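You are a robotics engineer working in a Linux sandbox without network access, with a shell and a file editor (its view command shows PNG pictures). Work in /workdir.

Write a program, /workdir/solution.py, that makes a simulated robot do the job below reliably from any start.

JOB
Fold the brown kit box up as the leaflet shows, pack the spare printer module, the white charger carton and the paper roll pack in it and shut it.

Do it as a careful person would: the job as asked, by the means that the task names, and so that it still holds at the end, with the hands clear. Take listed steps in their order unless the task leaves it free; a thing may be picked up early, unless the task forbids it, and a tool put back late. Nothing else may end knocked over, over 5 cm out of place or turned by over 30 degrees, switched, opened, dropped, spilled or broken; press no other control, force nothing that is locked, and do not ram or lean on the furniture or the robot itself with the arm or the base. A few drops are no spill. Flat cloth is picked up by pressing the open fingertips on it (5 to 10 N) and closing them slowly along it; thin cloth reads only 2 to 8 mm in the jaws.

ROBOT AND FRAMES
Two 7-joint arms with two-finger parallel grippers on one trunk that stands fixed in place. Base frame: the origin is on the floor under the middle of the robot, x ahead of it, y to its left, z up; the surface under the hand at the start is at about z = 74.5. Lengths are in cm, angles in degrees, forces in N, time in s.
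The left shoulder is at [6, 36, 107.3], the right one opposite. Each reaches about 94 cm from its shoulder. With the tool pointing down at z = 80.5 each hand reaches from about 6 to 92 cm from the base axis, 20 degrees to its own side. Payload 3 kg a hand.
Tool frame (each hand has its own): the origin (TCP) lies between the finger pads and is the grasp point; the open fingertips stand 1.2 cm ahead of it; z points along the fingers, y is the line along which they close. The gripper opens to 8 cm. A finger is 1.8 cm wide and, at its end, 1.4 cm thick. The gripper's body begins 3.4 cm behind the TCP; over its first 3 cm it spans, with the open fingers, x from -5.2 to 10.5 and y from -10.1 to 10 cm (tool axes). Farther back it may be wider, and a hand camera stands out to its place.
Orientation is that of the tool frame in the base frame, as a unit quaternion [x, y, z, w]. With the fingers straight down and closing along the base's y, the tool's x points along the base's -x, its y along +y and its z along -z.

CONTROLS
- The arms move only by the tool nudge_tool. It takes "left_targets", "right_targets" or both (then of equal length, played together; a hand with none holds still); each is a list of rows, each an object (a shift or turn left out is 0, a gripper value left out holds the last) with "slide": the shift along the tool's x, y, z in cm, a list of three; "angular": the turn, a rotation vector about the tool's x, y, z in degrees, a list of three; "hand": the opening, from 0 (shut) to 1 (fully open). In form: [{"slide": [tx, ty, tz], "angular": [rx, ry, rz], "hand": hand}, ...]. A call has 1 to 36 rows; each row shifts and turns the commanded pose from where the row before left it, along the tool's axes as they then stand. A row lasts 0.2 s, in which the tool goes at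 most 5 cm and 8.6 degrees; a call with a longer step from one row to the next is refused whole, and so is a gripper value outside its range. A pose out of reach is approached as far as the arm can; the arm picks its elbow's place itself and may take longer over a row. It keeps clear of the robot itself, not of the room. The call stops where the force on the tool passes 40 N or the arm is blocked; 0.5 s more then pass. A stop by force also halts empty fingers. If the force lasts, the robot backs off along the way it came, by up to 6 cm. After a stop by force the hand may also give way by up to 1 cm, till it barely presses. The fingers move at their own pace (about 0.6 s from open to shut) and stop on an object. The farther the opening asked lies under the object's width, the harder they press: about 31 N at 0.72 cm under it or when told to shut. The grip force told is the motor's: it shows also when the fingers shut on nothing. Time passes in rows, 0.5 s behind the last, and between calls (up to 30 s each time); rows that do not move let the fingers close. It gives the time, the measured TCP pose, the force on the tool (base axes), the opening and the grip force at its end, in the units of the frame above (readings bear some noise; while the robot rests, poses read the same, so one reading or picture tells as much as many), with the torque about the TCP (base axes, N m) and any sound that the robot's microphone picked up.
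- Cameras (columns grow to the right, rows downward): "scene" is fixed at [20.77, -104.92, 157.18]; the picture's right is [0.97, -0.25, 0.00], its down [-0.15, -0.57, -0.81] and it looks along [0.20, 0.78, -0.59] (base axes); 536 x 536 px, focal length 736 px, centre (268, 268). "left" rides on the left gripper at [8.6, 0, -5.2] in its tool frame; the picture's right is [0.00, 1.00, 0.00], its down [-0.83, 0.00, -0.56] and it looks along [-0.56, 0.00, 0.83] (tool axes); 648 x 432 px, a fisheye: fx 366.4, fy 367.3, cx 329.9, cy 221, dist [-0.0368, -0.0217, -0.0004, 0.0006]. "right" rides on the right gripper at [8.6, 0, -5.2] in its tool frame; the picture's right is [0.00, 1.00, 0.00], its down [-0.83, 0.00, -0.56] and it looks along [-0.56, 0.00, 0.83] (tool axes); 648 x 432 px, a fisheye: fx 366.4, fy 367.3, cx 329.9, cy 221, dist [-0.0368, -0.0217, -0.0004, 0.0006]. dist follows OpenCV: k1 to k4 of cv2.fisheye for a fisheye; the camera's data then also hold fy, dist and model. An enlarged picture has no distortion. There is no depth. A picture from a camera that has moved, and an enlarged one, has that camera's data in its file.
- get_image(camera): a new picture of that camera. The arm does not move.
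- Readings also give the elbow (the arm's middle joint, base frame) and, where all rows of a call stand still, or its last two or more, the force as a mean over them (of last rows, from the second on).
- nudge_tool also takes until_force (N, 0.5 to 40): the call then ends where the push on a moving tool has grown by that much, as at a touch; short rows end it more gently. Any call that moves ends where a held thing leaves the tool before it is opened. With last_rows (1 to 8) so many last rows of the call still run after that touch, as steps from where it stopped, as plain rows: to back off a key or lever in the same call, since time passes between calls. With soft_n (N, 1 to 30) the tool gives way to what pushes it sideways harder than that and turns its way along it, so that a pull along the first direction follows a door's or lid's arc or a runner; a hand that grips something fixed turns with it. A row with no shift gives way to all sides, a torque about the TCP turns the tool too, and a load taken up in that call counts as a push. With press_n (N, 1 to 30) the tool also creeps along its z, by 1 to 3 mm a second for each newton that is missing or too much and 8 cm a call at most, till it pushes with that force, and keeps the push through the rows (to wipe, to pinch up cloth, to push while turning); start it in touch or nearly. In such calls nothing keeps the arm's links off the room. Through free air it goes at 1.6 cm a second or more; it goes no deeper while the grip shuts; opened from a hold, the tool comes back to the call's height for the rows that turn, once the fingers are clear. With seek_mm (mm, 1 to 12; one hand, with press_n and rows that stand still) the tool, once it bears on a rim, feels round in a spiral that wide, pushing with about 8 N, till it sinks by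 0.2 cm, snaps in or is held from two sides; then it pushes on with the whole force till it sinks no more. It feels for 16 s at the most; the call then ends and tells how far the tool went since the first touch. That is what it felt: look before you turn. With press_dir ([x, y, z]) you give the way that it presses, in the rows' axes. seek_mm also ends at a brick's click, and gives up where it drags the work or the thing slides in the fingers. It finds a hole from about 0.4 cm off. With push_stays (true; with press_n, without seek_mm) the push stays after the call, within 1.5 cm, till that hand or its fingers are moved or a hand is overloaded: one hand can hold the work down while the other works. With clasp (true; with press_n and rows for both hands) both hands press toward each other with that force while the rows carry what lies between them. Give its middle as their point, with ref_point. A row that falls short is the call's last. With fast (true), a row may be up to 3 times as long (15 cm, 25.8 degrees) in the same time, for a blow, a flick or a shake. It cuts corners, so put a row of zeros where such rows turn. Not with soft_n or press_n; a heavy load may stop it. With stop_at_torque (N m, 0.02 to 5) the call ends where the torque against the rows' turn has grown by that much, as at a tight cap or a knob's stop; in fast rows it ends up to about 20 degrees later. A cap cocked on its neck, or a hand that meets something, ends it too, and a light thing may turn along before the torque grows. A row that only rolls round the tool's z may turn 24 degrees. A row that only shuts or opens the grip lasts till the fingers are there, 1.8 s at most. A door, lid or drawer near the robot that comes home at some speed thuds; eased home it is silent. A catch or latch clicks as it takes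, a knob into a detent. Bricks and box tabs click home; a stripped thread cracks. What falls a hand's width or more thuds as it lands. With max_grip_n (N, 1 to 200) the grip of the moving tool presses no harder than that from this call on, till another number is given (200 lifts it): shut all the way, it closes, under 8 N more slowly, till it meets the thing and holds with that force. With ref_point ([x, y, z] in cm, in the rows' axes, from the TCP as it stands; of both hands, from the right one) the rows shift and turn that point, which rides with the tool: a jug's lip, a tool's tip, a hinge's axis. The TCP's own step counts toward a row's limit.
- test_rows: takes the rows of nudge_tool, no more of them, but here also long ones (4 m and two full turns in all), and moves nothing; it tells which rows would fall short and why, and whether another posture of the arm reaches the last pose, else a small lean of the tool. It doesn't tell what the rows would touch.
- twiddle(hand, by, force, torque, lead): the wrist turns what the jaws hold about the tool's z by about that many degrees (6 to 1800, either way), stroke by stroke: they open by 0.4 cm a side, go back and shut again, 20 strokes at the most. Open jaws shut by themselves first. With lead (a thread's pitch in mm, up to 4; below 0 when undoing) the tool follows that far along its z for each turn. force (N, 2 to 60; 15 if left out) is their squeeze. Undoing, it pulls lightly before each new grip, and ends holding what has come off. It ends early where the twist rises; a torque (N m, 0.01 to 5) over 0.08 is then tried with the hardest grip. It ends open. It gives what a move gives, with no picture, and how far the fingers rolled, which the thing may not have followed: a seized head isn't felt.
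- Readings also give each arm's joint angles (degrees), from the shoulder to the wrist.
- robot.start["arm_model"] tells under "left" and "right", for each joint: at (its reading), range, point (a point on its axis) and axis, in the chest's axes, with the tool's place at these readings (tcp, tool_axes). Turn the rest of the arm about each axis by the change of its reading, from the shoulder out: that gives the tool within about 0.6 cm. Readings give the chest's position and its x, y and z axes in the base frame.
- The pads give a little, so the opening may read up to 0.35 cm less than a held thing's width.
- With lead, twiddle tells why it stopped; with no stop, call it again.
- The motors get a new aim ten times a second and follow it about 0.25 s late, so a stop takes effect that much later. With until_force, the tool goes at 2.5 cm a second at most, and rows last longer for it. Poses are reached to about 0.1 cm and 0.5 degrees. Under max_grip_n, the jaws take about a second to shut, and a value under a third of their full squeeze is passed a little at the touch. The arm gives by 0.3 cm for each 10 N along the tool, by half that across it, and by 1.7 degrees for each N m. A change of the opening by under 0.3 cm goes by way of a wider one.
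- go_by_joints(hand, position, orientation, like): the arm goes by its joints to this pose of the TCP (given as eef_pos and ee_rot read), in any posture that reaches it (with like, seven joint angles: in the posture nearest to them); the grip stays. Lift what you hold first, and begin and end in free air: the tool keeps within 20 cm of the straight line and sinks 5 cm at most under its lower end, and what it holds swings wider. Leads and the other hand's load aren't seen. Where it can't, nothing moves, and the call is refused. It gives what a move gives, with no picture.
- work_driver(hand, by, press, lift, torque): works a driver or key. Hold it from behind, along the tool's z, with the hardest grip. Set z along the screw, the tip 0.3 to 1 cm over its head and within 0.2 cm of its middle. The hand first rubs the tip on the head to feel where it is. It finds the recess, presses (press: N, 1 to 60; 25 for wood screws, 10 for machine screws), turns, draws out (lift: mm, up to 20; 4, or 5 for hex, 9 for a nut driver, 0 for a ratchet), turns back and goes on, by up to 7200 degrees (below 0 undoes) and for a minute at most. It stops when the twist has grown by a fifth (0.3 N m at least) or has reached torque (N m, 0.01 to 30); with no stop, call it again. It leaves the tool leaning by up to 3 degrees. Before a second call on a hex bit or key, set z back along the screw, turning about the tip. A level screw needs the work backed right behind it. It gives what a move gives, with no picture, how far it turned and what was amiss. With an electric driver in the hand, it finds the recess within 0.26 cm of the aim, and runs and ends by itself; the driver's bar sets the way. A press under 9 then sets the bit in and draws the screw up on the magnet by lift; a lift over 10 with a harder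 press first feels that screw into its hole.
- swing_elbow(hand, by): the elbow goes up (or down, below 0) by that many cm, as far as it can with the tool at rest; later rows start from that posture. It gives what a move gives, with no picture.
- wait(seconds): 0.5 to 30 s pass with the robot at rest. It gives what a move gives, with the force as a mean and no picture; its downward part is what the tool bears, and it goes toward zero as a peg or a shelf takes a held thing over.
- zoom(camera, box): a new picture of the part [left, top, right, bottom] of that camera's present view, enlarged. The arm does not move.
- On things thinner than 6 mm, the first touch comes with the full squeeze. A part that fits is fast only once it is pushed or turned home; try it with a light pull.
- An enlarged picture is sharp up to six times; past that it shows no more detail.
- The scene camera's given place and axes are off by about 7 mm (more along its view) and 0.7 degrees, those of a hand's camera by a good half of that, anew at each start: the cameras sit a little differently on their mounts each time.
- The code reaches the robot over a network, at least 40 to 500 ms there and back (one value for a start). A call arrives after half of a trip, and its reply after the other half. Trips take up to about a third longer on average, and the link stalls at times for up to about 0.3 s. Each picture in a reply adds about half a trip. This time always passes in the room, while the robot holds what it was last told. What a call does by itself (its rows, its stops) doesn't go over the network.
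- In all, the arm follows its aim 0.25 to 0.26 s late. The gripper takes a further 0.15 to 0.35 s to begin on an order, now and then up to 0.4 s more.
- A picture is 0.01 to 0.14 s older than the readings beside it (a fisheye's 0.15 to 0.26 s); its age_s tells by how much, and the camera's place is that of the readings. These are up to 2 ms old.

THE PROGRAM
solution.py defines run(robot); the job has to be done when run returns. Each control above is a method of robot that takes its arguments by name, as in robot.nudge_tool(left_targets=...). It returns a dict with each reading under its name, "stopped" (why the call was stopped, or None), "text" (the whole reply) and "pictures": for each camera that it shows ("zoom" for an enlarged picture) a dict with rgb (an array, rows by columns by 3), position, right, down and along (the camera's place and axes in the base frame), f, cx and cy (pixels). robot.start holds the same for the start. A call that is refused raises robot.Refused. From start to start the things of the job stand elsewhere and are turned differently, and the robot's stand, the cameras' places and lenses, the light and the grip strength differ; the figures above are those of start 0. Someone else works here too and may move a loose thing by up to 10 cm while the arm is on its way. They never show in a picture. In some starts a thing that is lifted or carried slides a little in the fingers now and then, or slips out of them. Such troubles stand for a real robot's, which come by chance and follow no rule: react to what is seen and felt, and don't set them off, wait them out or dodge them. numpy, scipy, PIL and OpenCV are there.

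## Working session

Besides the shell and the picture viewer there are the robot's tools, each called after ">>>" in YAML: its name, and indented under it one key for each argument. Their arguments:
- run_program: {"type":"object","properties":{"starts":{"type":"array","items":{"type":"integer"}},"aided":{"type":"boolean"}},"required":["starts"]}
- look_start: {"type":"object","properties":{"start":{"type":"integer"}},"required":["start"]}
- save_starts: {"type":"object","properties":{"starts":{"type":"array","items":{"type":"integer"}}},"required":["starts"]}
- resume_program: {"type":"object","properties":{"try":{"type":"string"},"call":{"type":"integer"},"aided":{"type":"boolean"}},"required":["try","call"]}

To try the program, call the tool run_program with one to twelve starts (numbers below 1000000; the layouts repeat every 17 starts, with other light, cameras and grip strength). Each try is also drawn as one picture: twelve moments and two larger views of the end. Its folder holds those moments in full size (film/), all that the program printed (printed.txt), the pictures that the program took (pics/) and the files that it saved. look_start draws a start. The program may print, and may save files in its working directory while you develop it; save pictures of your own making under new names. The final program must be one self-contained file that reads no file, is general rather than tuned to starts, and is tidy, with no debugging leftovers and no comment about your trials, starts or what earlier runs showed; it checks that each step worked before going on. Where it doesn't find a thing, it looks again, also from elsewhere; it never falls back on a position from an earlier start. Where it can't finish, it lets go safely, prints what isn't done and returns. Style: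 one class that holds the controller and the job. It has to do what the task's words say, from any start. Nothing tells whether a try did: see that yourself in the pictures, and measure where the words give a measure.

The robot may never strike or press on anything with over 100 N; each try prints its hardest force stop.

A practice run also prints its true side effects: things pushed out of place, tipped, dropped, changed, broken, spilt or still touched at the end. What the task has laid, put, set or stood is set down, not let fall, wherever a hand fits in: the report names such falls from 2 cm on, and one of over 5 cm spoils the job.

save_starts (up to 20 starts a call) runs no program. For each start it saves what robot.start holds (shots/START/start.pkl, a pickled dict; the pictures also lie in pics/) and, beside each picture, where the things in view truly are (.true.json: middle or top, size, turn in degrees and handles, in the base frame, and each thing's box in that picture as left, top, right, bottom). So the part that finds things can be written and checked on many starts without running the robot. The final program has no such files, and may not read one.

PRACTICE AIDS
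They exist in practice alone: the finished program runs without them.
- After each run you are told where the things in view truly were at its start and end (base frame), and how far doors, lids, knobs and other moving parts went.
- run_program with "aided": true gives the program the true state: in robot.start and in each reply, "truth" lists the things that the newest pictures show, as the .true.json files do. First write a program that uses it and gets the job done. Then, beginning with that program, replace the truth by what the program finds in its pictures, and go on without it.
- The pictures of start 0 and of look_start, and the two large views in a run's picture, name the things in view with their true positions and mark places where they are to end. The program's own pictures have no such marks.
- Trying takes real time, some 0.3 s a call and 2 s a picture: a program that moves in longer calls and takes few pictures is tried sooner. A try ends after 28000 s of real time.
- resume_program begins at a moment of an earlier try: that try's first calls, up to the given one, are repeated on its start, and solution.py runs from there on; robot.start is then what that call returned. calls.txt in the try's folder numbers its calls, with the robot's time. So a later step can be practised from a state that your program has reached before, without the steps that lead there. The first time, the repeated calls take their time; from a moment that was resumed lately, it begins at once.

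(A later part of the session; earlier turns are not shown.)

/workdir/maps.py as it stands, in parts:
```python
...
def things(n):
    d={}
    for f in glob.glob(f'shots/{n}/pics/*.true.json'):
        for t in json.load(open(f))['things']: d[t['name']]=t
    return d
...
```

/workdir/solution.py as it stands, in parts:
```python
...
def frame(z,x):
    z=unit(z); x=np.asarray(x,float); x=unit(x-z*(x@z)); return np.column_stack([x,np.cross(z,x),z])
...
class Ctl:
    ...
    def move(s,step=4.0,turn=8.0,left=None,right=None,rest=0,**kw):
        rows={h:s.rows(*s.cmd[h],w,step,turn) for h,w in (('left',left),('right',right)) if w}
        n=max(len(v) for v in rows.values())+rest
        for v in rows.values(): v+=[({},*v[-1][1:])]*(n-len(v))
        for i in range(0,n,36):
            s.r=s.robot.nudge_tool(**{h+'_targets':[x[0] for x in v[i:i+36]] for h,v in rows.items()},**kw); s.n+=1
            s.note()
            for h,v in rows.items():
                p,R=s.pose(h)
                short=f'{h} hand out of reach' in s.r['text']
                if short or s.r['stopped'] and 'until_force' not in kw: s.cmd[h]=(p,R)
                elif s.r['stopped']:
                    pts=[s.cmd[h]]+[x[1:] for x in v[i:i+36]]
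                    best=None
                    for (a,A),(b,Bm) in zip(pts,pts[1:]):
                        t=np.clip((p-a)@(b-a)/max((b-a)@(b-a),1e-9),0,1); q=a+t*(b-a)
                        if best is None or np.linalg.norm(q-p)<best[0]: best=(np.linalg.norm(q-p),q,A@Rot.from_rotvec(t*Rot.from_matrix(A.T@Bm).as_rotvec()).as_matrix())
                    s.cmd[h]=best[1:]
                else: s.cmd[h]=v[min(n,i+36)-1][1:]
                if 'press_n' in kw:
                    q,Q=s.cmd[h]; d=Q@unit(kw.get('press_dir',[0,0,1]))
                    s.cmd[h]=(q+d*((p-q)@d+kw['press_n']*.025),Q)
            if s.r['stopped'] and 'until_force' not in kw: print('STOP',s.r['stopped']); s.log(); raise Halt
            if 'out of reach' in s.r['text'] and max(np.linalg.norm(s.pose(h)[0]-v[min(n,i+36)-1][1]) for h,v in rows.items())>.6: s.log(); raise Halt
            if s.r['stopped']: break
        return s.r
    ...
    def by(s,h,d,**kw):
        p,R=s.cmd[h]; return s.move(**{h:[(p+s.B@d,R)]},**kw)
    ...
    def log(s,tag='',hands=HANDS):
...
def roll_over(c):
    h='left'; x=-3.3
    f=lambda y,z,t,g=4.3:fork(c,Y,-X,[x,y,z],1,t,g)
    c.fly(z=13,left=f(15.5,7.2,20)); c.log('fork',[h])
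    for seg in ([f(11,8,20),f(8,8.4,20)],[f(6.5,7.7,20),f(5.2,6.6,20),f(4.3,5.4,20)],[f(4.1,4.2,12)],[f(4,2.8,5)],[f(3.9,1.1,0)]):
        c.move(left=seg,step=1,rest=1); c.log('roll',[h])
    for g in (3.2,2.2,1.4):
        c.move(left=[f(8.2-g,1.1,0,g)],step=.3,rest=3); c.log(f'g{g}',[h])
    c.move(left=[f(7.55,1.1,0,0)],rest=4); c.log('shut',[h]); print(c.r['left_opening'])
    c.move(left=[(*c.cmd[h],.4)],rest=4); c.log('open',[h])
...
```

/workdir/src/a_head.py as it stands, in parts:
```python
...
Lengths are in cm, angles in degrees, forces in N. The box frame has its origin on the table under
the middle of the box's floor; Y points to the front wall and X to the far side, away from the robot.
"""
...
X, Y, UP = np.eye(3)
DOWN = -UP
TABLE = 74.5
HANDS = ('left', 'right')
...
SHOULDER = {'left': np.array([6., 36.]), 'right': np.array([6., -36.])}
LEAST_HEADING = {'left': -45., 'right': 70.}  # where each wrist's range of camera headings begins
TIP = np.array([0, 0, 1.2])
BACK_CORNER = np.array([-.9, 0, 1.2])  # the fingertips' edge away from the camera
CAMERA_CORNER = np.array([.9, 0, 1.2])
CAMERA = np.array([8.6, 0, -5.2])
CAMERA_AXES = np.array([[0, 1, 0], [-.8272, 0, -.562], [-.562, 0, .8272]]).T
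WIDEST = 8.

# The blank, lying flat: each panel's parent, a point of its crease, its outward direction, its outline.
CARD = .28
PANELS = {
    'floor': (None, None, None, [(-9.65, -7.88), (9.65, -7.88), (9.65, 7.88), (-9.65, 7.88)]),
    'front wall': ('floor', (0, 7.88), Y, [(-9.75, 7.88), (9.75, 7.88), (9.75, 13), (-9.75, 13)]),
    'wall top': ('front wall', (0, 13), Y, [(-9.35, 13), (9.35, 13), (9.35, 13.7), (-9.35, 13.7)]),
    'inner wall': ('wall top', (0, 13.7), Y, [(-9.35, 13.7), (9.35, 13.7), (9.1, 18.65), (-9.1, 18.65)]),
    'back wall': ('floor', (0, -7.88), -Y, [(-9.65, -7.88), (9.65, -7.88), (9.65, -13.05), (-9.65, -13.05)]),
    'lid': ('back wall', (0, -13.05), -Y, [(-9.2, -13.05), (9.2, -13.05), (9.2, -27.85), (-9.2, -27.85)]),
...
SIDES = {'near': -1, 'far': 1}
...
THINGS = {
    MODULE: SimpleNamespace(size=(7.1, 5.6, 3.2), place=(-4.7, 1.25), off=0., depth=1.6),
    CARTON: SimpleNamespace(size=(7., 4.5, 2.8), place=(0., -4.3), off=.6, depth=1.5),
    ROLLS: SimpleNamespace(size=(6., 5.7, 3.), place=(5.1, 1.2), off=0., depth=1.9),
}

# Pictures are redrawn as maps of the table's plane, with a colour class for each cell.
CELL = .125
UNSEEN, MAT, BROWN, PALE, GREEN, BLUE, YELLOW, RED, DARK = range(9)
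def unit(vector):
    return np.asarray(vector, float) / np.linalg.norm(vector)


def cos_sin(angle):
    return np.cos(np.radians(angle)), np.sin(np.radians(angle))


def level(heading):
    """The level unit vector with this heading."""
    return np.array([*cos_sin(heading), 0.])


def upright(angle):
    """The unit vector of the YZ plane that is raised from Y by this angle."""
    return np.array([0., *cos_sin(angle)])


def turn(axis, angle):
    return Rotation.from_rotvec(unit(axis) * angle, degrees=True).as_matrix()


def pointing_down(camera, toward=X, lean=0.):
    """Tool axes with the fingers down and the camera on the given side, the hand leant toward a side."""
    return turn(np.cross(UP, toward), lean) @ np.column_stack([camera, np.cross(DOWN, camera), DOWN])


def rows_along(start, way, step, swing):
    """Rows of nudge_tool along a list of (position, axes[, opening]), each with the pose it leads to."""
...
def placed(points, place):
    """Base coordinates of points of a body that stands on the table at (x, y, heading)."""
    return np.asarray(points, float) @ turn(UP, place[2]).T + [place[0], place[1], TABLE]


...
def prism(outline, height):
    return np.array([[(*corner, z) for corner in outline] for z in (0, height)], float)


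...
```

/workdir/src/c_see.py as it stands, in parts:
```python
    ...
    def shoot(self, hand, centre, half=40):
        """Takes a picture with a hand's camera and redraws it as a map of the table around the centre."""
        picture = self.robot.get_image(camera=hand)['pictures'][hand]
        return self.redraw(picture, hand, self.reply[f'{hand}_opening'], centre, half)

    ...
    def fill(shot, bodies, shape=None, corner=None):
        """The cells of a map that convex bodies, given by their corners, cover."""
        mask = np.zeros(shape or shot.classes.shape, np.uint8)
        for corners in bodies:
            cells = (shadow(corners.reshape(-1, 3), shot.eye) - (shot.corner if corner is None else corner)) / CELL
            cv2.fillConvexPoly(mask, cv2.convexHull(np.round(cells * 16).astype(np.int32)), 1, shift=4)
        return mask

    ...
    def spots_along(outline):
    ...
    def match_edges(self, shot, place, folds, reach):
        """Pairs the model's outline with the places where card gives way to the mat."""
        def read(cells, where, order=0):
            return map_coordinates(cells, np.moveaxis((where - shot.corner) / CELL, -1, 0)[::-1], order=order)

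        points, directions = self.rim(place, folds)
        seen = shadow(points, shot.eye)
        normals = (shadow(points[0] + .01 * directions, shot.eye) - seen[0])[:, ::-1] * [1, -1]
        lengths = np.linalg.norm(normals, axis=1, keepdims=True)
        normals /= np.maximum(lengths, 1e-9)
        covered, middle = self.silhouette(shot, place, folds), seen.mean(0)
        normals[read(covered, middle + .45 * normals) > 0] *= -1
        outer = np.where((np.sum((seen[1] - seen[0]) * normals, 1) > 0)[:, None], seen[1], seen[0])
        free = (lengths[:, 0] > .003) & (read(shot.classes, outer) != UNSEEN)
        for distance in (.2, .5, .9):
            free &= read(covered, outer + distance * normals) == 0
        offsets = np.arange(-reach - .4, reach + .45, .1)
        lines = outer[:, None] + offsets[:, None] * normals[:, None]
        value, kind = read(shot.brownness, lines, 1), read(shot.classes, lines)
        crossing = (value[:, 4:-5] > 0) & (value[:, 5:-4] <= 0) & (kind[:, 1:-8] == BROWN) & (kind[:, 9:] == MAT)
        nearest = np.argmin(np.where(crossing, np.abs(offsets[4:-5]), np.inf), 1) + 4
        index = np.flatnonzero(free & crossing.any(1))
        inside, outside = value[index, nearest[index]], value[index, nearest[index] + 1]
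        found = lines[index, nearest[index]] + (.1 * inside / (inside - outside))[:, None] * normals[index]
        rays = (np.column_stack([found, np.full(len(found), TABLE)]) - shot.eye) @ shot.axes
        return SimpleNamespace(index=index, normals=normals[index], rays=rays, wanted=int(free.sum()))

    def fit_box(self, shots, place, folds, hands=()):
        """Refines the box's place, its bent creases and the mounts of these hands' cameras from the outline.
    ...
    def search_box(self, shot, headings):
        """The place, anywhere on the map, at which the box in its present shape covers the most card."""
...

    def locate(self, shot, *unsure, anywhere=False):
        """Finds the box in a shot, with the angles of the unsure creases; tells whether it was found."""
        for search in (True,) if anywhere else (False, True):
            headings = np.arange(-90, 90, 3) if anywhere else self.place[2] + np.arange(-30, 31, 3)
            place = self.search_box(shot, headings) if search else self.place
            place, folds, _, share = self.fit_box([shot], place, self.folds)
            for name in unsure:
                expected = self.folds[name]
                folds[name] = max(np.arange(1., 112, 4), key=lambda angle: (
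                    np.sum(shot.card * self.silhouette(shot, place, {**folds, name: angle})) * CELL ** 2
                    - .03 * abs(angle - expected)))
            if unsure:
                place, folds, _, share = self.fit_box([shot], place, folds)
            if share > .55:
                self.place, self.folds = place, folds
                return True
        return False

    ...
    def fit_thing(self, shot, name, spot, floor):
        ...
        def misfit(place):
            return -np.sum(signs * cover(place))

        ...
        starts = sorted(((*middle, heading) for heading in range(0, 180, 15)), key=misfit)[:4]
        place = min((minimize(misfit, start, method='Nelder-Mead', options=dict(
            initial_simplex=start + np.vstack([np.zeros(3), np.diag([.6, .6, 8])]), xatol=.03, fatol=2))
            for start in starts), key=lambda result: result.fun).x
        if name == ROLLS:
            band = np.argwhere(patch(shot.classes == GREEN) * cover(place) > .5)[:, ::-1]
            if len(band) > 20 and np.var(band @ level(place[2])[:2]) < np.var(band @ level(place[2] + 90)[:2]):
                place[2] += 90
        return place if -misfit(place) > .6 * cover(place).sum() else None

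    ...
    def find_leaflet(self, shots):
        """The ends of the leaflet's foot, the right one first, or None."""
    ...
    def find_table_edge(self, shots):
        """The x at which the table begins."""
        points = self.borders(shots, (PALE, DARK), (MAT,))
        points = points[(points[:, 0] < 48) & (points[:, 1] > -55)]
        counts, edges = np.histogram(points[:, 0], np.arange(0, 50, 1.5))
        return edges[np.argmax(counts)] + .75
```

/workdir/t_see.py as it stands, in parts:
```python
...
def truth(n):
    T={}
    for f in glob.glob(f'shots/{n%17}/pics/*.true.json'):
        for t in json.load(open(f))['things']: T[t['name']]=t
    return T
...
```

```bash
cd /workdir && cat > src/b_ctl.py <<'E'
class KitBoxPacker:
    """The controller and the job. A step that goes wrong raises RuntimeError or returns False."""

    def __init__(self, robot):
        self.robot, self.reply = robot, robot.start
        self.aim = {hand: self.pose(hand) for hand in HANDS}  # the commanded poses
        self.mounts = {hand: np.zeros(6) for hand in HANDS}  # each camera's shift and turn on its mount
        self.rim_spots = {name: self.spots_along(np.array(panel[3], float)) for name, panel in PANELS.items()}
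        self.place = np.array([45., -15., 0.])  # the box's x, y and heading; found in the survey
        self.folds = {name: 0. for name in PANELS if name != 'floor'}
        self.things = {}  # where each thing was seen last
        self.leaflet = None
        self.stations = {}
        self.holding = False  # whether the left hand pinches the front wall
        self.clicks = 0

    # ------------------------------------------------------------------ moving

    @property
    def axes(self):
        return turn(UP, self.place[2])

    def pose(self, hand):
        return (np.array(self.reply[f'{hand}_eef_pos'], float),
                Rotation.from_quat(self.reply[f'{hand}_ee_rot']).as_matrix())

    def force(self, hand):
        return np.array(self.reply.get(f'{hand}_mean force', self.reply[f'{hand}_force']), float)

    def put(self, axes, point, where):
        """The tool pose with these axes that has a point of the tool at a place, all in the box frame."""
        return placed(np.asarray(where, float) - axes @ point, self.place), self.axes @ axes

    def where(self, hand, point=(0, 0, 0), measured=False):
        """Where a point of the tool is, in the box frame."""
        position, axes = self.pose(hand) if measured else self.aim[hand]
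        return self.axes.T @ (position + axes @ point - placed((0, 0, 0), self.place))

    def move(self, step=4., swing=8., rest=0, exact=True, **orders):
        """Leads one or both hands along their ways; tells whether a touch ended the move."""
        rows = {hand: rows_along(self.aim[hand], orders.pop(hand), step, swing) for hand in HANDS if hand in orders}
        count = max(map(len, rows.values())) + rest
        for way in rows.values():
            way += [({}, *way[-1][1:])] * (count - len(way))
        for first in range(0, count, 36):
            parts = {hand: way[first:first + 36] for hand, way in rows.items()}
            self.reply = self.robot.nudge_tool(
                **{f'{hand}_targets': [row for row, _, _ in part] for hand, part in parts.items()}, **orders)
            stopped = self.reply['stopped']
            self.clicks += sum(line.count('click') for line in self.reply['text'].split('\n') if 'heard' in line)
            missed = [self.follow(hand, part, orders) for hand, part in parts.items()]
            if stopped and 'until_force' not in orders:
                raise RuntimeError(stopped)
            if exact and any(missed):
                raise RuntimeError('a pose was out of reach')
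            if stopped:
                return True
        return False

    def follow(self, hand, rows, orders):
        """Keeps track of a hand's commanded pose after a call; tells whether it fell short."""
        position, axes = self.pose(hand)
        short, stopped = f'{hand} hand out of reach' in self.reply['text'], self.reply['stopped']
        if short or stopped and 'until_force' not in orders:
            self.aim[hand] = position, axes
        elif stopped:
            passed = rows_along(self.aim[hand], [row[1:] for row in rows], .02, 8.)
            self.aim[hand] = min(passed, key=lambda row: np.linalg.norm(row[1] - position))[1:]
        else:
            self.aim[hand] = rows[-1][1:]
        if 'press_n' in orders:
            aim, aim_axes = self.aim[hand]
            push = aim_axes @ orders['press_dir']
            self.aim[hand] = aim + push * ((position - aim) @ push + .025 * orders['press_n']), aim_axes
        return short and np.linalg.norm(position - rows[-1][1]) > .6

    def go(self, hand, *way, **orders):
        return self.move(**{hand: list(way)}, **orders)

    def shift(self, hand, by, **orders):
        """Shifts a hand by a vector of the box frame."""
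        position, axes = self.aim[hand]
        return self.go(hand, (position + self.axes @ by, axes), **orders)

    def stay(self, hand, rows, **orders):
        self.go(hand, self.aim[hand], rest=rows - 1, **orders)

    def grip(self, hand, opening, **orders):
        self.go(hand, (*self.aim[hand], opening), rest=5, **orders)
        return self.reply[f'{hand}_opening']

    def pressing(self, hand, direction, force):
        return dict(press_n=force, press_dir=(self.aim[hand][1].T @ self.axes @ direction).tolist())

    @staticmethod
    def wrist_way(hand, start, end):
        """Tool axes between two others, with the wrist turning the way that its range allows."""
        def split(axes):
            tilt = Rotation.align_vectors([axes[:, 2]], [DOWN])[0]
            camera = tilt.inv().apply(axes[:, 0])
            return np.array([*tilt.as_rotvec(),
                             (np.degrees(np.arctan2(camera[1], camera[0])) - LEAST_HEADING[hand]) % 360
                             + LEAST_HEADING[hand]])

        return [Rotation.from_rotvec(mix[:3]).as_matrix() @ pointing_down(level(mix[3]))
                for mix in np.linspace(split(start), split(end), 5)[1:]]

    def travel(self, height=14., exact=True, **goals):
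        """Takes hands up to this height over the table, across and down to their goals."""
        ways = {}
        for hand, (goal, goal_axes, *opening) in goals.items():
            position, axes = self.aim[hand]
            start, end = (np.array([*point[:2], max(point[2], TABLE + height)]) for point in (position, goal))
            across = zip(np.linspace(start, end, 5)[1:], self.wrist_way(hand, axes, goal_axes))
            ways[hand] = [(start, axes), *((*pose, *opening) for pose in across), (goal, goal_axes)]
        self.move(**ways, rest=1, exact=exact)
        self.aim.update({hand: self.pose(hand) for hand in goals})

    def fly(self, hand, goal, height=14.):
        """Travels to just over a pose, then settles into it with the drift of the flight taken out."""
        self.travel(height, **{hand: (goal[0] + .7 * UP, *goal[1:])})
        self.go(hand, goal, step=.5)

    @staticmethod
    def standby(hand):
        return np.array([44., 30. if hand == 'left' else -48., TABLE + 26]), pointing_down(-X)

    def pin(self, hand, spot, axes, opening, force):
        """Holds the card down with the fingertips at a spot of the box frame."""
        lowest = CAMERA_CORNER if axes[2, 0] < 0 else BACK_CORNER
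        self.fly(hand, (*self.put(axes, lowest, (*spot, 1.2)), opening))
        self.touch_down(hand, force)

    def touch_down(self, hand, force):
        if not self.shift(hand, 3 * DOWN, step=.4, until_force=3):
            raise RuntimeError('there was nothing to press on')
        self.stay(hand, 6, push_stays=True, **self.pressing(hand, DOWN, force))

    def unpin(self, hand):
        """Takes the load off a pressing hand. A stop by force as the card comes free does no harm."""
        self.shift(hand, .9 * UP, step=.3, until_force=40)
        self.aim[hand] = self.pose(hand)

    def let_go(self):
        """Lets go of the box and takes both hands up and away."""
        if self.holding:
            self.release_front()
        for hand in HANDS:
            if self.aim[hand][0][2] < TABLE + 12:
                self.unpin(hand)
        self.travel(20., exact=False, **{hand: self.standby(hand) for hand in HANDS})

E
cat > src/d_job.py <<'E'
    # ------------------------------------------------------------------ looking

    @staticmethod
    def viewpoint(target, distance, heading=180., lean=30.):
        """The tool pose, with open fingers, whose camera looks at a point of the table from this distance."""
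        axes = pointing_down(level(heading), level(heading), -lean)
        eye = np.array([*target[:2], TABLE]) - distance * axes @ CAMERA_AXES[:, 2]
        return eye - axes @ CAMERA, axes, WIDEST

    def look(self, hand, target, distance, heading=180., lean=30., half=40., clear=False):
        """Takes a shot of the table around the target; with clear, the other hand makes way."""
        goals = {other: self.standby(other) for other in HANDS if clear}
        self.travel(exact=False, **{**goals, hand: self.viewpoint(target, distance, heading, lean)})
        return self.shoot(hand, target, half)

    def look_at_box(self, *unsure, middle=(0, -7), heading=180., lean=30.):
        """Measures the box's place and the angles of the unsure creases, from farther away if need be."""
        target = placed((*middle, 0), self.place)
        for distance, swing in ((38, 0), (46, 35), (50, -35)):
            shot = self.look('right', target, distance, heading + swing, lean, clear=not self.holding)
            if self.locate(shot, *unsure):
                return shot
        raise RuntimeError('the box is not to be seen')

    def survey(self):
        """Finds the blank, the leaflet and the table's edge, and how both cameras sit on their mounts."""
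        self.travel(exact=False, left=self.viewpoint((52, 20), 52, lean=15), right=self.viewpoint((52, -26), 52, lean=15))
        shots = [self.shoot('right', (52, -22), 45), self.shoot('left', (52, 5))]
        for heading in (270, 350):
            place = self.search_box(shots[0], np.arange(-90, 90, 3))
            shots.append(self.look('right', placed((0, -7, 0), place), 38, heading, 25))
        self.travel(exact=False, right=self.standby('right'), left=self.viewpoint((52, 2), 52, lean=15))
        shots.append(self.shoot('left', (52, -5)))
        shots.append(self.look('left', placed((0, 6, 0), place), 32, 100, 20))
        place, _, mounts, share = self.fit_box(shots, place, self.folds, HANDS)
        if share < .8:
            return False
        self.place, self.mounts = place, mounts
        self.leaflet = self.find_leaflet(shots)
        edge = self.find_table_edge(shots)
        self.stations = {name: self.station(place, reach, edge) for name, (place, reach) in STATIONS.items()}
        return True

    def past_leaflet(self, points):
        """How far points stand past the leaflet's leaning face; negative ones are clear of it."""
        if self.leaflet is None:
            return np.full(len(points), -np.inf)
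        along = unit(self.leaflet[1] - self.leaflet[0])
        offsets = points[:, :2] - self.leaflet.mean(0)
        beside = np.abs(offsets @ along) - np.linalg.norm(self.leaflet[1] - self.leaflet[0]) / 2 - 1
        return np.minimum(offsets @ [along[1], -along[0]] - LEAFLET_SLOPE * (points[:, 2] - TABLE), -beside)

    def station(self, place, reach, edge):
        """Shifts a work station so that the box bears on the table and the work clears the leaflet."""
        place = np.array([max(place[0], edge + 9), *place[1:]], float)
        while self.past_leaflet(placed(reach, place)).max() > -1 and place[0] > edge + 7:
            place[0] -= .25
        return place

    def look_for_things(self, names):
        """Finds these things on the table, from other places too if need be; gives the first shot."""
        missing, first = set(names), None
        for target, heading in (((52, 14), 180), ((58, 0), 180), ((50, 26), 180), ((50, 8), 100), ((45, -12), 150)):
            shot = self.look('left', target, 48, heading, 15, clear=True)
            first = first or shot
            for name in sorted(missing):
                place = self.find_thing(shot, name)
                if place is not None:
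                    self.things[name] = place
                    missing.remove(name)
            if not missing:
                return first
        raise RuntimeError(f'not to be seen: {", ".join(sorted(missing))}')

    def look_at_thing(self, name):
        """Measures a thing's place from close by."""
        for _ in range(3):
            target = self.things[name]
            away = target[:2] - SHOULDER['left']
            far = np.linalg.norm(away) > 66
            heading = 180 + np.degrees(np.arctan2(away[1], away[0])) * far
            shot = self.look('left', target, 28, heading, 3 if far else 22, half=24, clear=True)
            place = self.find_thing(shot, name, near=target)
            if place is None:
                self.look_for_things([name])
                continue
            self.things[name] = place
            if np.linalg.norm(place[:2] - target[:2]) < 4:
                return
        raise RuntimeError(f'the {name} is not to be seen from close by')

    # ------------------------------------------------------------------ carrying things

    def grasps(self, name, wide=False):
        """The ways to grip a thing where it lies, the best first; the cost grows with what is in the way."""
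        thing, place, options = THINGS[name], self.things[name], []
        for quarter in range(0, 4, 1 if wide else 2):
            heading = (place[2] + 90 * quarter + 60) % 360 - 60
            camera, width = level(heading), thing.size[1 - quarter % 2]
            homeward = np.array([*SHOULDER['left'] - place[:2], 0])
            lean = np.clip(3.5 * (np.linalg.norm(homeward) - 76), 0, 16)
            axes = pointing_down(camera, camera * np.sign(camera @ homeward), lean)
            tip = np.array([*place[:2], TABLE + thing.size[2] - thing.depth]) - thing.off * camera * (not wide)
            opening = min(WIDEST, width + 1.6)
            fingers = tip + np.array([(x, side * (opening / 2 + y), 0) for x in (-1, 1) for side in (-1, 1)
                                      for y in (0, 1.9)]) @ axes.T
            cost = (max(0, self.past_leaflet(tip + (HAND_OUTLINE - TIP) @ axes.T).max() + 1)
                    + lean / 8 * (1 - abs(camera @ unit(homeward))) + 3 * (heading < -15))
            for other in self.things.keys() - {name}:
                local = (fingers - placed((0, 0, 0), self.things[other])) @ turn(UP, self.things[other][2])
                gap = (np.abs(local[:, :2]) - np.divide(THINGS[other].size[:2], 2)).max(1).min()
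                cost += max(0, .3 - gap)
            options.append(SimpleNamespace(
                cost=cost, liking=cost + .3 * (quarter % 2) + abs(heading - 180) / 900, heading=heading, lean=lean,
                pose=(tip - axes @ TIP, axes), width=width, opening=opening, across=quarter % 2))
        return sorted(options, key=lambda option: option.liking)

    def pick(self, name, grasp, lift):
        """Grips a thing and lifts it."""
        position, axes = grasp.pose
        hover = THINGS[name].depth + 1
        self.fly('left', (position + hover * UP, axes, grasp.opening))
        if self.go('left', grasp.pose, step=.5, until_force=5) and self.pose('left')[0][2] > position[2] + .4:
            raise RuntimeError(f'a finger met something beside the {name}')
        if abs(self.grip('left', 0, max_grip_n=20) - grasp.width) > .5:
            self.grip('left', grasp.opening)
            raise RuntimeError(f'the {name} was not between the fingers')
        self.shift('left', lift * UP, step=2)

    def set_down(self, name, grasp, pose):
        """Carries the gripped thing level to over a pose, lowers it till it stands and lets go."""
        (position, axes), (goal, goal_axes) = self.aim['left'], pose
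        if self.leaflet is not None and position[0] > self.leaflet[1, 0] - 3:
            self.go('left', (np.array([self.leaflet[1, 0] - 3, *position[1:]]), axes), step=3)
        self.travel(0., left=(np.array([*goal[:2], position[2]]), goal_axes))
        if abs(self.reply['left_opening'] - grasp.width) > 1:
            raise RuntimeError(f'the {name} slipped out')
        self.go('left', (np.array([*goal[:2], position[2] - .3]), goal_axes), step=.5)
        self.go('left', (goal + .5 * DOWN, goal_axes), step=.3, until_force=3)
        self.grip('left', grasp.width + .6, max_grip_n=200)
        self.shift('left', 7 * UP, step=1.5)

    def work_area(self):
        """The outline of the part of the table that the box and the fingers will sweep."""
        corners = [placed([(x, y, 0) for x in (-wide, wide) for y in (-33, front)], place) for place, wide, front in (
            (self.place, 13, 17), (self.stations['near side'], 17, 19.5), (self.stations['walls'], 17, 23),
            (self.stations['lid'], 14, 12))]
        return cv2.convexHull(np.concatenate(corners)[:, :2].astype(np.float32))

    def clear_the_way(self):
        """Moves aside each thing that lies in the work area or could not be packed from where it lies."""
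        area = self.work_area()

        def clearance(point):
            return -cv2.pointPolygonTest(area, (float(point[0]), float(point[1])), True)

        for _ in range(7):
            shot = self.look_for_things(THINGS)
            awkward = [name for name, place in self.things.items()
                       if clearance(place) < 4.4 or self.grasps(name)[0].cost > .2 or self.grasps(name)[0].lean]
            if not awkward:
                return True
            name = min(awkward, key=lambda name: self.grasps(name, wide=True)[0].liking
                       - (clearance(self.things[name]) < 4.4))
            self.look_at_thing(name)
            own = self.fill(shot, [placed(prism([(x, y) for x in (-5, 5) for y in (-4.2, 4.2)], 3.5), self.things[name])])
            room = cv2.erode(((shot.classes == MAT) | (own > 0)).astype(np.uint8),
                             np.ones((int(9 / CELL), int(9.5 / CELL))), borderValue=0)
            spots = [spot for spot in shot.corner + 8 * CELL * np.argwhere(room[::8, ::8])[:, ::-1]
                     if clearance(spot) > 5.2 and 30 < np.linalg.norm(spot - SHOULDER['left']) < 70
                     and self.past_leaflet(np.array([[*spot, TABLE]]))[0] < -12
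                     and all(np.linalg.norm(spot - place[:2]) > 9 for other, place in self.things.items() if other != name)]
            if not spots:
                raise RuntimeError(f'there is no room to put the {name} aside')
            spot = min(spots, key=lambda spot: np.linalg.norm(spot - self.things[name][:2]))
            grasp = self.grasps(name, wide=True)[0]
            heading = min((90, 270) if grasp.across else (0, 180), key=lambda angle: abs(angle - grasp.heading))
            spin, (position, axes) = turn(UP, heading - grasp.heading), grasp.pose
            self.pick(name, grasp, 4.)
            offset = position - [*self.things[name][:2], 0]
            self.set_down(name, grasp, (np.array([*spot, 0]) + spin @ offset, spin @ axes))
        return False

    # ------------------------------------------------------------------ folding the tray

    def drag(self, station):
        """Slides the blank to a station with the right hand's fingertips."""
        goal, spot, axes = self.stations[station], (4, -3), pointing_down(-X)
        for _ in range(4):
            if np.all(np.abs(self.place - goal) < (1, 1, 2.5)):
                return
            self.pin('right', spot, axes, WIDEST, 12)
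            point = self.where('right')
            inward = np.array([min(self.place[0], goal[0], self.place[0] - 1), *self.place[1:]])
            places = [*np.linspace(inward, goal, 5)]
            self.go('right', *((placed(point, place), turn(UP, place[2]) @ axes) for place in places),
                    step=1.5, swing=3, rest=1, **self.pressing('right', DOWN, 12))
            self.place = goal.copy()
            self.unpin('right')
            self.look_at_box()
        raise RuntimeError('the blank does not slide')

    def peel(self, hand, hinge, outward, length, top, lean, force):
        """Lifts a panel that lies flat on the table by its edge.

        The fingers push against the edge, walk it up by rocking from one to the other, get under it and rise.
        """
        gap, half = 2., 2.4
        flat = pointing_down(outward)
        along = flat[:, 1]
        first, second = BACK_CORNER + half * Y, BACK_CORNER - half * Y
        twist, rock = np.degrees(.13 / half), np.degrees(.3 / half)

        def axes(roll, yaw, leaning=0.):
            return (turn(np.cross(UP, outward), leaning) @ turn(np.cross(outward, along), yaw * twist)
                    @ turn(np.cross(along, UP), roll * rock) @ flat)

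        def height():
            return min(self.where(hand, (x, y, 1.24), True)[2] for x in (-.9, .9) for y in (-half, half))

        start = np.array([*(hinge + (length + .5) * outward + half * along)[:2], .7])
        self.fly(hand, (*self.put(axes(0, 1), first, start), gap))
        self.shift(hand, (.32 - height()) * UP, step=.2, rest=1)
        for _ in range(5):
            self.shift(hand, (.11 - height()) * UP, step=.12, rest=1)
            if self.shift(hand, -1.4 * outward, step=.15, until_force=2.5) and height() < .19:
                break
            self.shift(hand, (start - self.where(hand, first)) @ outward * outward, step=.3)
        else:
            raise RuntimeError('the edge of the card was not felt')
        self.stay(hand, 2, **self.pressing(hand, -outward, force))
        edge, pivot, way = self.where(hand, first) @ outward, self.where(hand, second), []
        for roll, yaw, give in ((.35, 1, .05), (.7, 1, .15), (1, 1, .25), (1, .4, .4), (1, 0, .6), (1, -.4, .4), (1, -1, .25)):
            tool = axes(roll, yaw)
            behind = max(0, outward @ tool @ (second - first))
            way.append(self.put(tool, second, pivot + outward * (edge - pivot @ outward - give / length + behind)))
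        self.go(hand, *way, **self.pressing(hand, -outward, force))
        contact, lowest, way = second - .5 * UP, np.degrees(.6 / length), []
        origin = self.where(hand, contact)
        for part in np.linspace(0, 1, 10)[1:]:
            inward, rise = np.subtract(cos_sin(lowest + part * (top - lowest)), cos_sin(lowest)) * length
            way.append(self.put(axes(max(0, 1 - 1.5 * part), -min(1, 3 - 3 * part), lean * part), contact,
                                origin + (inward - .1 * rise) * outward + rise * UP))
        self.go(hand, *way, rest=1, **self.pressing(hand, -outward, force))

    def fold_side(self, side):
        """Creases a side well past upright, so that it springs back to upright."""
        sign, name = SIDES[side], f'{side} side'
        worker, holder = HANDS if side == 'near' else HANDS[::-1]
        self.drag('near side' if side == 'near' else 'walls')
        outward, hinge = sign * X, np.array([9.66 * sign, -5.5 * sign, CARD / 2])

        def under(angle, radius, lean):
            cos, sin = cos_sin(angle)
            return self.put(pointing_down(outward, outward, lean), BACK_CORNER,
                            hinge + radius * (cos * outward + sin * UP) + CARD / 2 * (sin * outward - cos * UP))

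        holding = pointing_down(-outward, -outward, 15 if side == 'near' else 0)
        self.travel(**{worker: self.put(pointing_down(outward), TIP, (17 * sign, -11 * sign, 11)),
                       holder: self.put(holding, TIP, (-6 * sign, 5.5 * sign, 11))})
        self.pin(holder, (-5 * sign, 4.4 * sign), holding, 4.8, 22)
        if self.folds[name] < 35:
            self.peel(worker, hinge, outward, 5.05 * cos_sin(self.folds[name])[0], 36, 20, 6)
        else:
            self.fly(worker, (*under(15, 6, 20), 2.))
        self.go(worker, *map(under, np.linspace(40, 161, 16), np.linspace(4.3, 4.2, 16), np.linspace(20, 28, 16)),
                step=1.5, rest=41)
        self.go(worker, *map(under, np.linspace(135, 75, 5), np.linspace(4.2, 4.6, 5), np.linspace(28, 15, 5)), step=1.5)
        self.shift(worker, (2 * sign, -5.5 * sign, 8))
        self.unpin(holder)
        self.folds.update({name: 90., f'{side} back ear': -25., f'{side} front ear': -25.})
        self.look_at_box(name)
        return self.folds[name] > 83

    def swing_ear(self, hand, pose_at, clearance):
        """Sweeps an ear well past square with the shut fingers and lets it spring back."""
        self.fly(hand, (*pose_at(0, clearance), 0), 10.)
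        self.go(hand, *map(pose_at, np.linspace(0, 156, 12)), step=1.2, rest=15)
        self.go(hand, *map(pose_at, (130, 110, 90, 75, 60)), step=1.5)

    def fold_front_ears(self):
        self.drag('walls')
        self.travel(left=self.put(pointing_down(-X), TIP, (-8, 18, 13)))
        self.pin('right', (0, -17), pointing_down(-Y), WIDEST, 14)
        for side, sign in SIDES.items():
            def pose_at(angle, clearance=0.):
                mirror = np.array([sign, 1, 1])
                facing = level(max(angle, 45)) * mirror
                return self.put(pointing_down(facing, facing, np.interp(angle, (30, 90, 130), (10, 6, 0))), TIP,
                                ((9.66, 7.55, 1.3) + 4 * level(angle + 90) + (1.04 + clearance) * level(angle)) * mirror)

            self.swing_ear('left', pose_at, 4.2)
            self.shift('left', 5.5 * UP)
            self.go('left', *(self.put(pointing_down(sign * X), BACK_CORNER, (x * sign, 5, z))
                              for x, z in ((12.5, 7), (12.5, 3.8), (11, 3.8))))
            self.shift('left', -2 * sign * X, step=.3, until_force=2.5)
            self.shift('left', 1.5 * sign * X, step=.5)
            self.folds[f'{side} front ear'] = 88.
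        self.shift('left', 8 * UP)
        self.unpin('right')
        self.look_at_box('near front ear', 'far front ear')
        return min(self.folds['near front ear'], self.folds['far front ear']) > 45

    def fork(self, toward, camera, finger, where, lean, gap):
        """The pose with the inner tip of the finger behind (-1) or ahead (1) at a place, and the opening."""
        side = finger * np.sign(pointing_down(camera)[:, 1] @ toward)
        return *self.put(pointing_down(camera, toward, lean), TIP + side * gap / 2 * Y, where), gap

    def fold_front_wall(self):
        """Raises the front wall, rolls its inner wall over the ears and presses the tabs into their slots."""
        def behind_inner_wall(wall, bend, distance, lean):
            return self.put(pointing_down(Y, Y, lean), BACK_CORNER, (0, 7.88, CARD / 2) + 5.12 * upright(wall)
                            + .7 * upright(wall + bend / 2) + distance * upright(wall + bend)
                            + CARD / 2 * upright(wall + bend - 90))

        def astride(y, z, lean, gap=4.3):
            return self.fork(Y, -X, -1, (-3.3, y, z), lean, gap)

        self.drag('walls')
        self.pin('right', (4, -10), pointing_down(-X, Y, .5), WIDEST, 20)
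        if self.folds['front wall'] < 20:
            self.peel('left', np.array([0, 7.88, CARD / 2]), Y, 10.77, 30, 0, 5)
            self.go('left', *(behind_inner_wall(*stage) for stage in (
                (25, 20, 4.7, 3), (35, 25, 4.3, 10), (50, 32, 4, 15), (65, 40, 3.7, 15), (80, 48, 3.5, 15),
                (88, 58, 3.5, 15), (88, 75, 3.5, 15), (88, 92, 3.5, 15))), step=1., rest=3)
            self.go('left', *(behind_inner_wall(wall, bend, 3.5, 15) for wall, bend in ((80, 65), (60, 50), (38, 30))),
                    step=1.5)
            self.shift('left', (0, 2, 5))
        clicks = self.clicks
        self.fly('left', astride(15.5, 7.2, 20), 13.)
        self.go('left', *(astride(*stage) for stage in (
            (11, 8, 20), (8, 8.4, 20), (6.5, 7.7, 20), (5.2, 6.6, 20), (4.3, 5.4, 20), (4.1, 4.2, 12), (4, 2.8, 5),
            (3.9, 1.1, 0))), step=.7, rest=1)
        for gap in (3.2, 2.2, 1.4):
            self.go('left', astride(8.2 - gap, 1.1, 0, gap), step=.3, rest=3)
        self.go('left', astride(7.55, 1.1, 0, 0), rest=4, max_grip_n=200)
        if self.reply['left_opening'] > .6:
            for _ in range(3):
                if self.clicks < clicks + 2:
                    self.go('left', astride(7.6, 1.3, -2, 3.), rest=3, max_grip_n=200)
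                    self.go('left', astride(7.6, 1.3, -2, 0), rest=6)
                    self.stay('left', 14, **self.pressing('left', DOWN, 27))
                    self.stay('left', 10, max_grip_n=15, **self.pressing('left', DOWN, 25))
        self.grip('left', 3.2, max_grip_n=200)
        self.shift('left', 8 * UP)
        self.unpin('right')
        self.folds.update({'front wall': 90., 'wall top': 85., 'inner wall': 95.})
        self.look_at_box('front wall')
        return self.clicks > clicks and self.folds['front wall'] > 80

    def fold_back_ear(self, side):
        sign, name = SIDES[side], f'{side} back ear'

        def pose_at(angle, clearance=0.):
            mirror = np.array([sign, -1, 1])
            facing = np.clip(angle, 80, 120) if side == 'near' else 85
            cos, sin = cos_sin(angle - facing)
            return self.put(pointing_down(level(facing) * mirror * sign), TIP, mirror * (
                (9.66, 7.55, 2.6) + 3.6 * level(angle + 90) + (.14 + .9 * cos + 2.1 * abs(sin) + clearance) * level(angle)))

        if side == 'near':
            self.drag('walls')
            self.pin('right', (6, -27), pointing_down(-X, X, 15), 5.6, 14)
            self.swing_ear('left', pose_at, 3.3)
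            self.shift('left', 7 * UP)
            self.unpin('right')
        else:
            self.carry('walls')
            self.bear_down()
            self.swing_ear('right', pose_at, 3.3)
        self.folds[name] = 87.
        self.look_at_box(name, middle=(0, -13))
        return self.folds[name] > 60

    # ------------------------------------------------------------------ holding the tray

    def relax(self):
        """Takes the load off the left hand as it pinches the front wall."""
        for _ in range(2):
            if np.linalg.norm(self.force('left')) > 3:
                position, axes = self.aim['left']
                self.go('left', (position + self.force('left') * (.015, .015, .028), axes), rest=2)
        self.aim['left'] = self.pose('left')

    def release_front(self):
        self.relax()
        self.grip('left', 3.2)
        self.holding = False

    def carry(self, station):
        """Pinches the front wall with the left hand and slides the tray to a station."""
        if not self.holding:
            self.travel(right=self.standby('right'))
            self.fly('left', (*self.put(pointing_down(-X), TIP, (-5, 7.55, 2)), 3.6), 9.)
            self.holding = True
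            if not .6 < self.grip('left', 0, max_grip_n=200) < 1.3:
                raise RuntimeError('the front wall was not between the fingers')
        self.relax()
        goal = self.stations[station]
        if np.any(np.abs(self.place - goal) > (1, 1, 2.5)):
            point, axes = self.where('left'), self.axes.T @ self.aim['left'][1]
            self.place = goal.copy()
            self.go('left', self.put(axes, np.zeros(3), point + .1 * UP), step=1.5, swing=3, rest=2)
            self.look_at_box(middle=(0, -13))
            self.relax()

    def bear_down(self, force=22):
        self.stay('left', 8, push_stays=True, **self.pressing('left', DOWN, force))

    def tip_tray(self, angle):
        """Tips the pinched tray about its front edge, so that the lid leaves the table; gives the level pose."""
        self.relax()
        point, axes = self.where('left') + .1 * UP, self.axes.T @ self.aim['left'][1]
        tilt, edge = turn(-X, angle), 8 * Y
        self.go('left', self.put(tilt @ axes, np.zeros(3), edge + tilt @ (point - edge)), swing=2, rest=2)
        return self.put(axes, np.zeros(3), point)

    # ------------------------------------------------------------------ the lid

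    def behind_lid(self, wall, lid, distance, lean, up_finger=0.):
        """The right hand's pose behind the lid, at a distance from its crease, for angles of wall and lid."""
        axes, normal = pointing_down(-Y, -Y, lean), upright(270 - wall - lid)
        point, proud = (BACK_CORNER - up_finger * UP, 0.) if up_finger else (TIP, .9 * abs(axes[:, 0] @ normal))
        return self.put(axes, point, (3, -7.88, CARD / 2) + 5.17 * upright(180 - wall)
                        + distance * upright(180 - wall - lid) + (CARD / 2 + proud) * normal)

    def get_under_lid(self, edge):
        """Gets the right hand under the lid's edge, this far from its crease, and raises it halfway."""
        level_pose = self.tip_tray(9)
        position, axes = self.behind_lid(9, 5, edge, 35, 2.6)
        self.fly('right', (position - 4.5 * self.axes @ Y, axes, 2.4))
        self.go('right', (position, axes), step=1, rest=1)
        self.go('left', level_pose, swing=2, rest=2)
        self.bear_down()
        self.go('right', *(self.behind_lid(wall, .65 * wall, edge, 35, 2.6) for wall in (15, 24, 33)),
                *(self.behind_lid(wall, .65 * wall, edge - 3, 35) for wall in (42, 51, 60)), step=1.5, rest=1)

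    def fold_back_wall(self):
        """Raises the back wall against the ears, then lays the lid out again for its wings and flap."""
        self.carry('far wing')
        self.get_under_lid(19.1)
        self.go('right', self.behind_lid(72, 36, 9, 42), self.behind_lid(86, 38, 6.5, 45), step=1, rest=6)
        raised = np.linalg.norm(self.force('right')) > 1.2
        self.go('right', *(self.behind_lid(*stage) for stage in ((72, 36, 9, 42), (55, 30, 13, 38), (32, 18, 17, 40))),
                step=2)
        self.shift('right', -5 * Y)
        arc = [self.put(pointing_down(-X), TIP, (0, -7.88, CARD) + 19 * upright(180 - angle))
               for angle in (76, 60, 45, 30, 15, 1.5)]
        self.fly('right', (*arc[0], 0), 27.)
        self.go('right', *arc[1:], step=1.5, rest=8)
        self.shift('right', 9 * UP, step=2)
        self.folds.update({'back wall': 2., 'lid': 6.})
        self.look_at_box(middle=(0, -13))
        return raised

    def pinch_over(self, crease, outward, camera, height):
        """Bends a panel of the lid by shutting the leaning jaws on its edge and rolling them over."""
        def jaws(lean, z=height, out=0.):
            return self.put(turn(-X, 10) @ pointing_down(camera, outward, lean), TIP + 2.2 * UP,
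                            crease + z * UP + out * outward + .25 * Y)

        level_pose = self.tip_tray(7)
        self.fly('right', (*jaws(30, 8, 1.3), WIDEST))
        self.go('right', jaws(30, out=1.3), jaws(30), step=1, rest=1)
        self.grip('right', 0)
        self.go('right', *map(jaws, (15, 0, -15, -30)), swing=5, rest=1)
        self.go('right', jaws(0), jaws(15), (*jaws(15), 5.), swing=6, rest=3)
        self.go('left', level_pose, swing=2, rest=2)

    def fold_wing(self, side):
        """Creases a wing of the lid nearly flat, so that it springs back to square."""
        outward, name = SIDES[side] * X, f'{side} wing'
        crease = 9.2 * outward - 22 * Y

        def ahead(out, z, lean):
            return self.fork(outward, -Y, 1, crease + out * outward + z * UP, lean, 5.)

        self.carry('far wing' if side == 'far' else 'lid')
        if self.folds[name] < 45:
            self.pinch_over(crease, outward, -Y, 2.)
        else:
            self.fly('right', ahead(3.8, 3, 0), 10.)
        self.bear_down(26)
        self.go('right', ahead(2.2, 3.8, 0), ahead(0, 3.8, -8), ahead(-2.2, 3.3, -10), step=.8, rest=1)
        self.go('right', ahead(-3.6, 2.2, -7), ahead(-4.4, 1.2, -4), step=.6, rest=15)
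        self.go('right', ahead(-3.5, 3, -4), ahead(-1, 5, -4), ahead(.5, 7, 0), ahead(.5, 12, 0), step=1.5)
        self.folds[name] = 92.
        self.look_at_box(name, middle=(0, -16))
        return self.folds[name] > 85

    def fold_flap(self):
        """Creases the flap only part of the way: its spring against the front wall keeps the lid shut."""
        self.carry('lid')
        self.pinch_over(-27.85 * Y, -Y, -X, 3.)
        self.shift('right', 9 * UP, step=1.5)
        self.folds['flap'] = 62.
        self.look_at_box('flap', middle=(0, -16))
        return self.folds['flap'] > 35

    # ------------------------------------------------------------------ packing and shutting

    def is_packed(self, name, shot):
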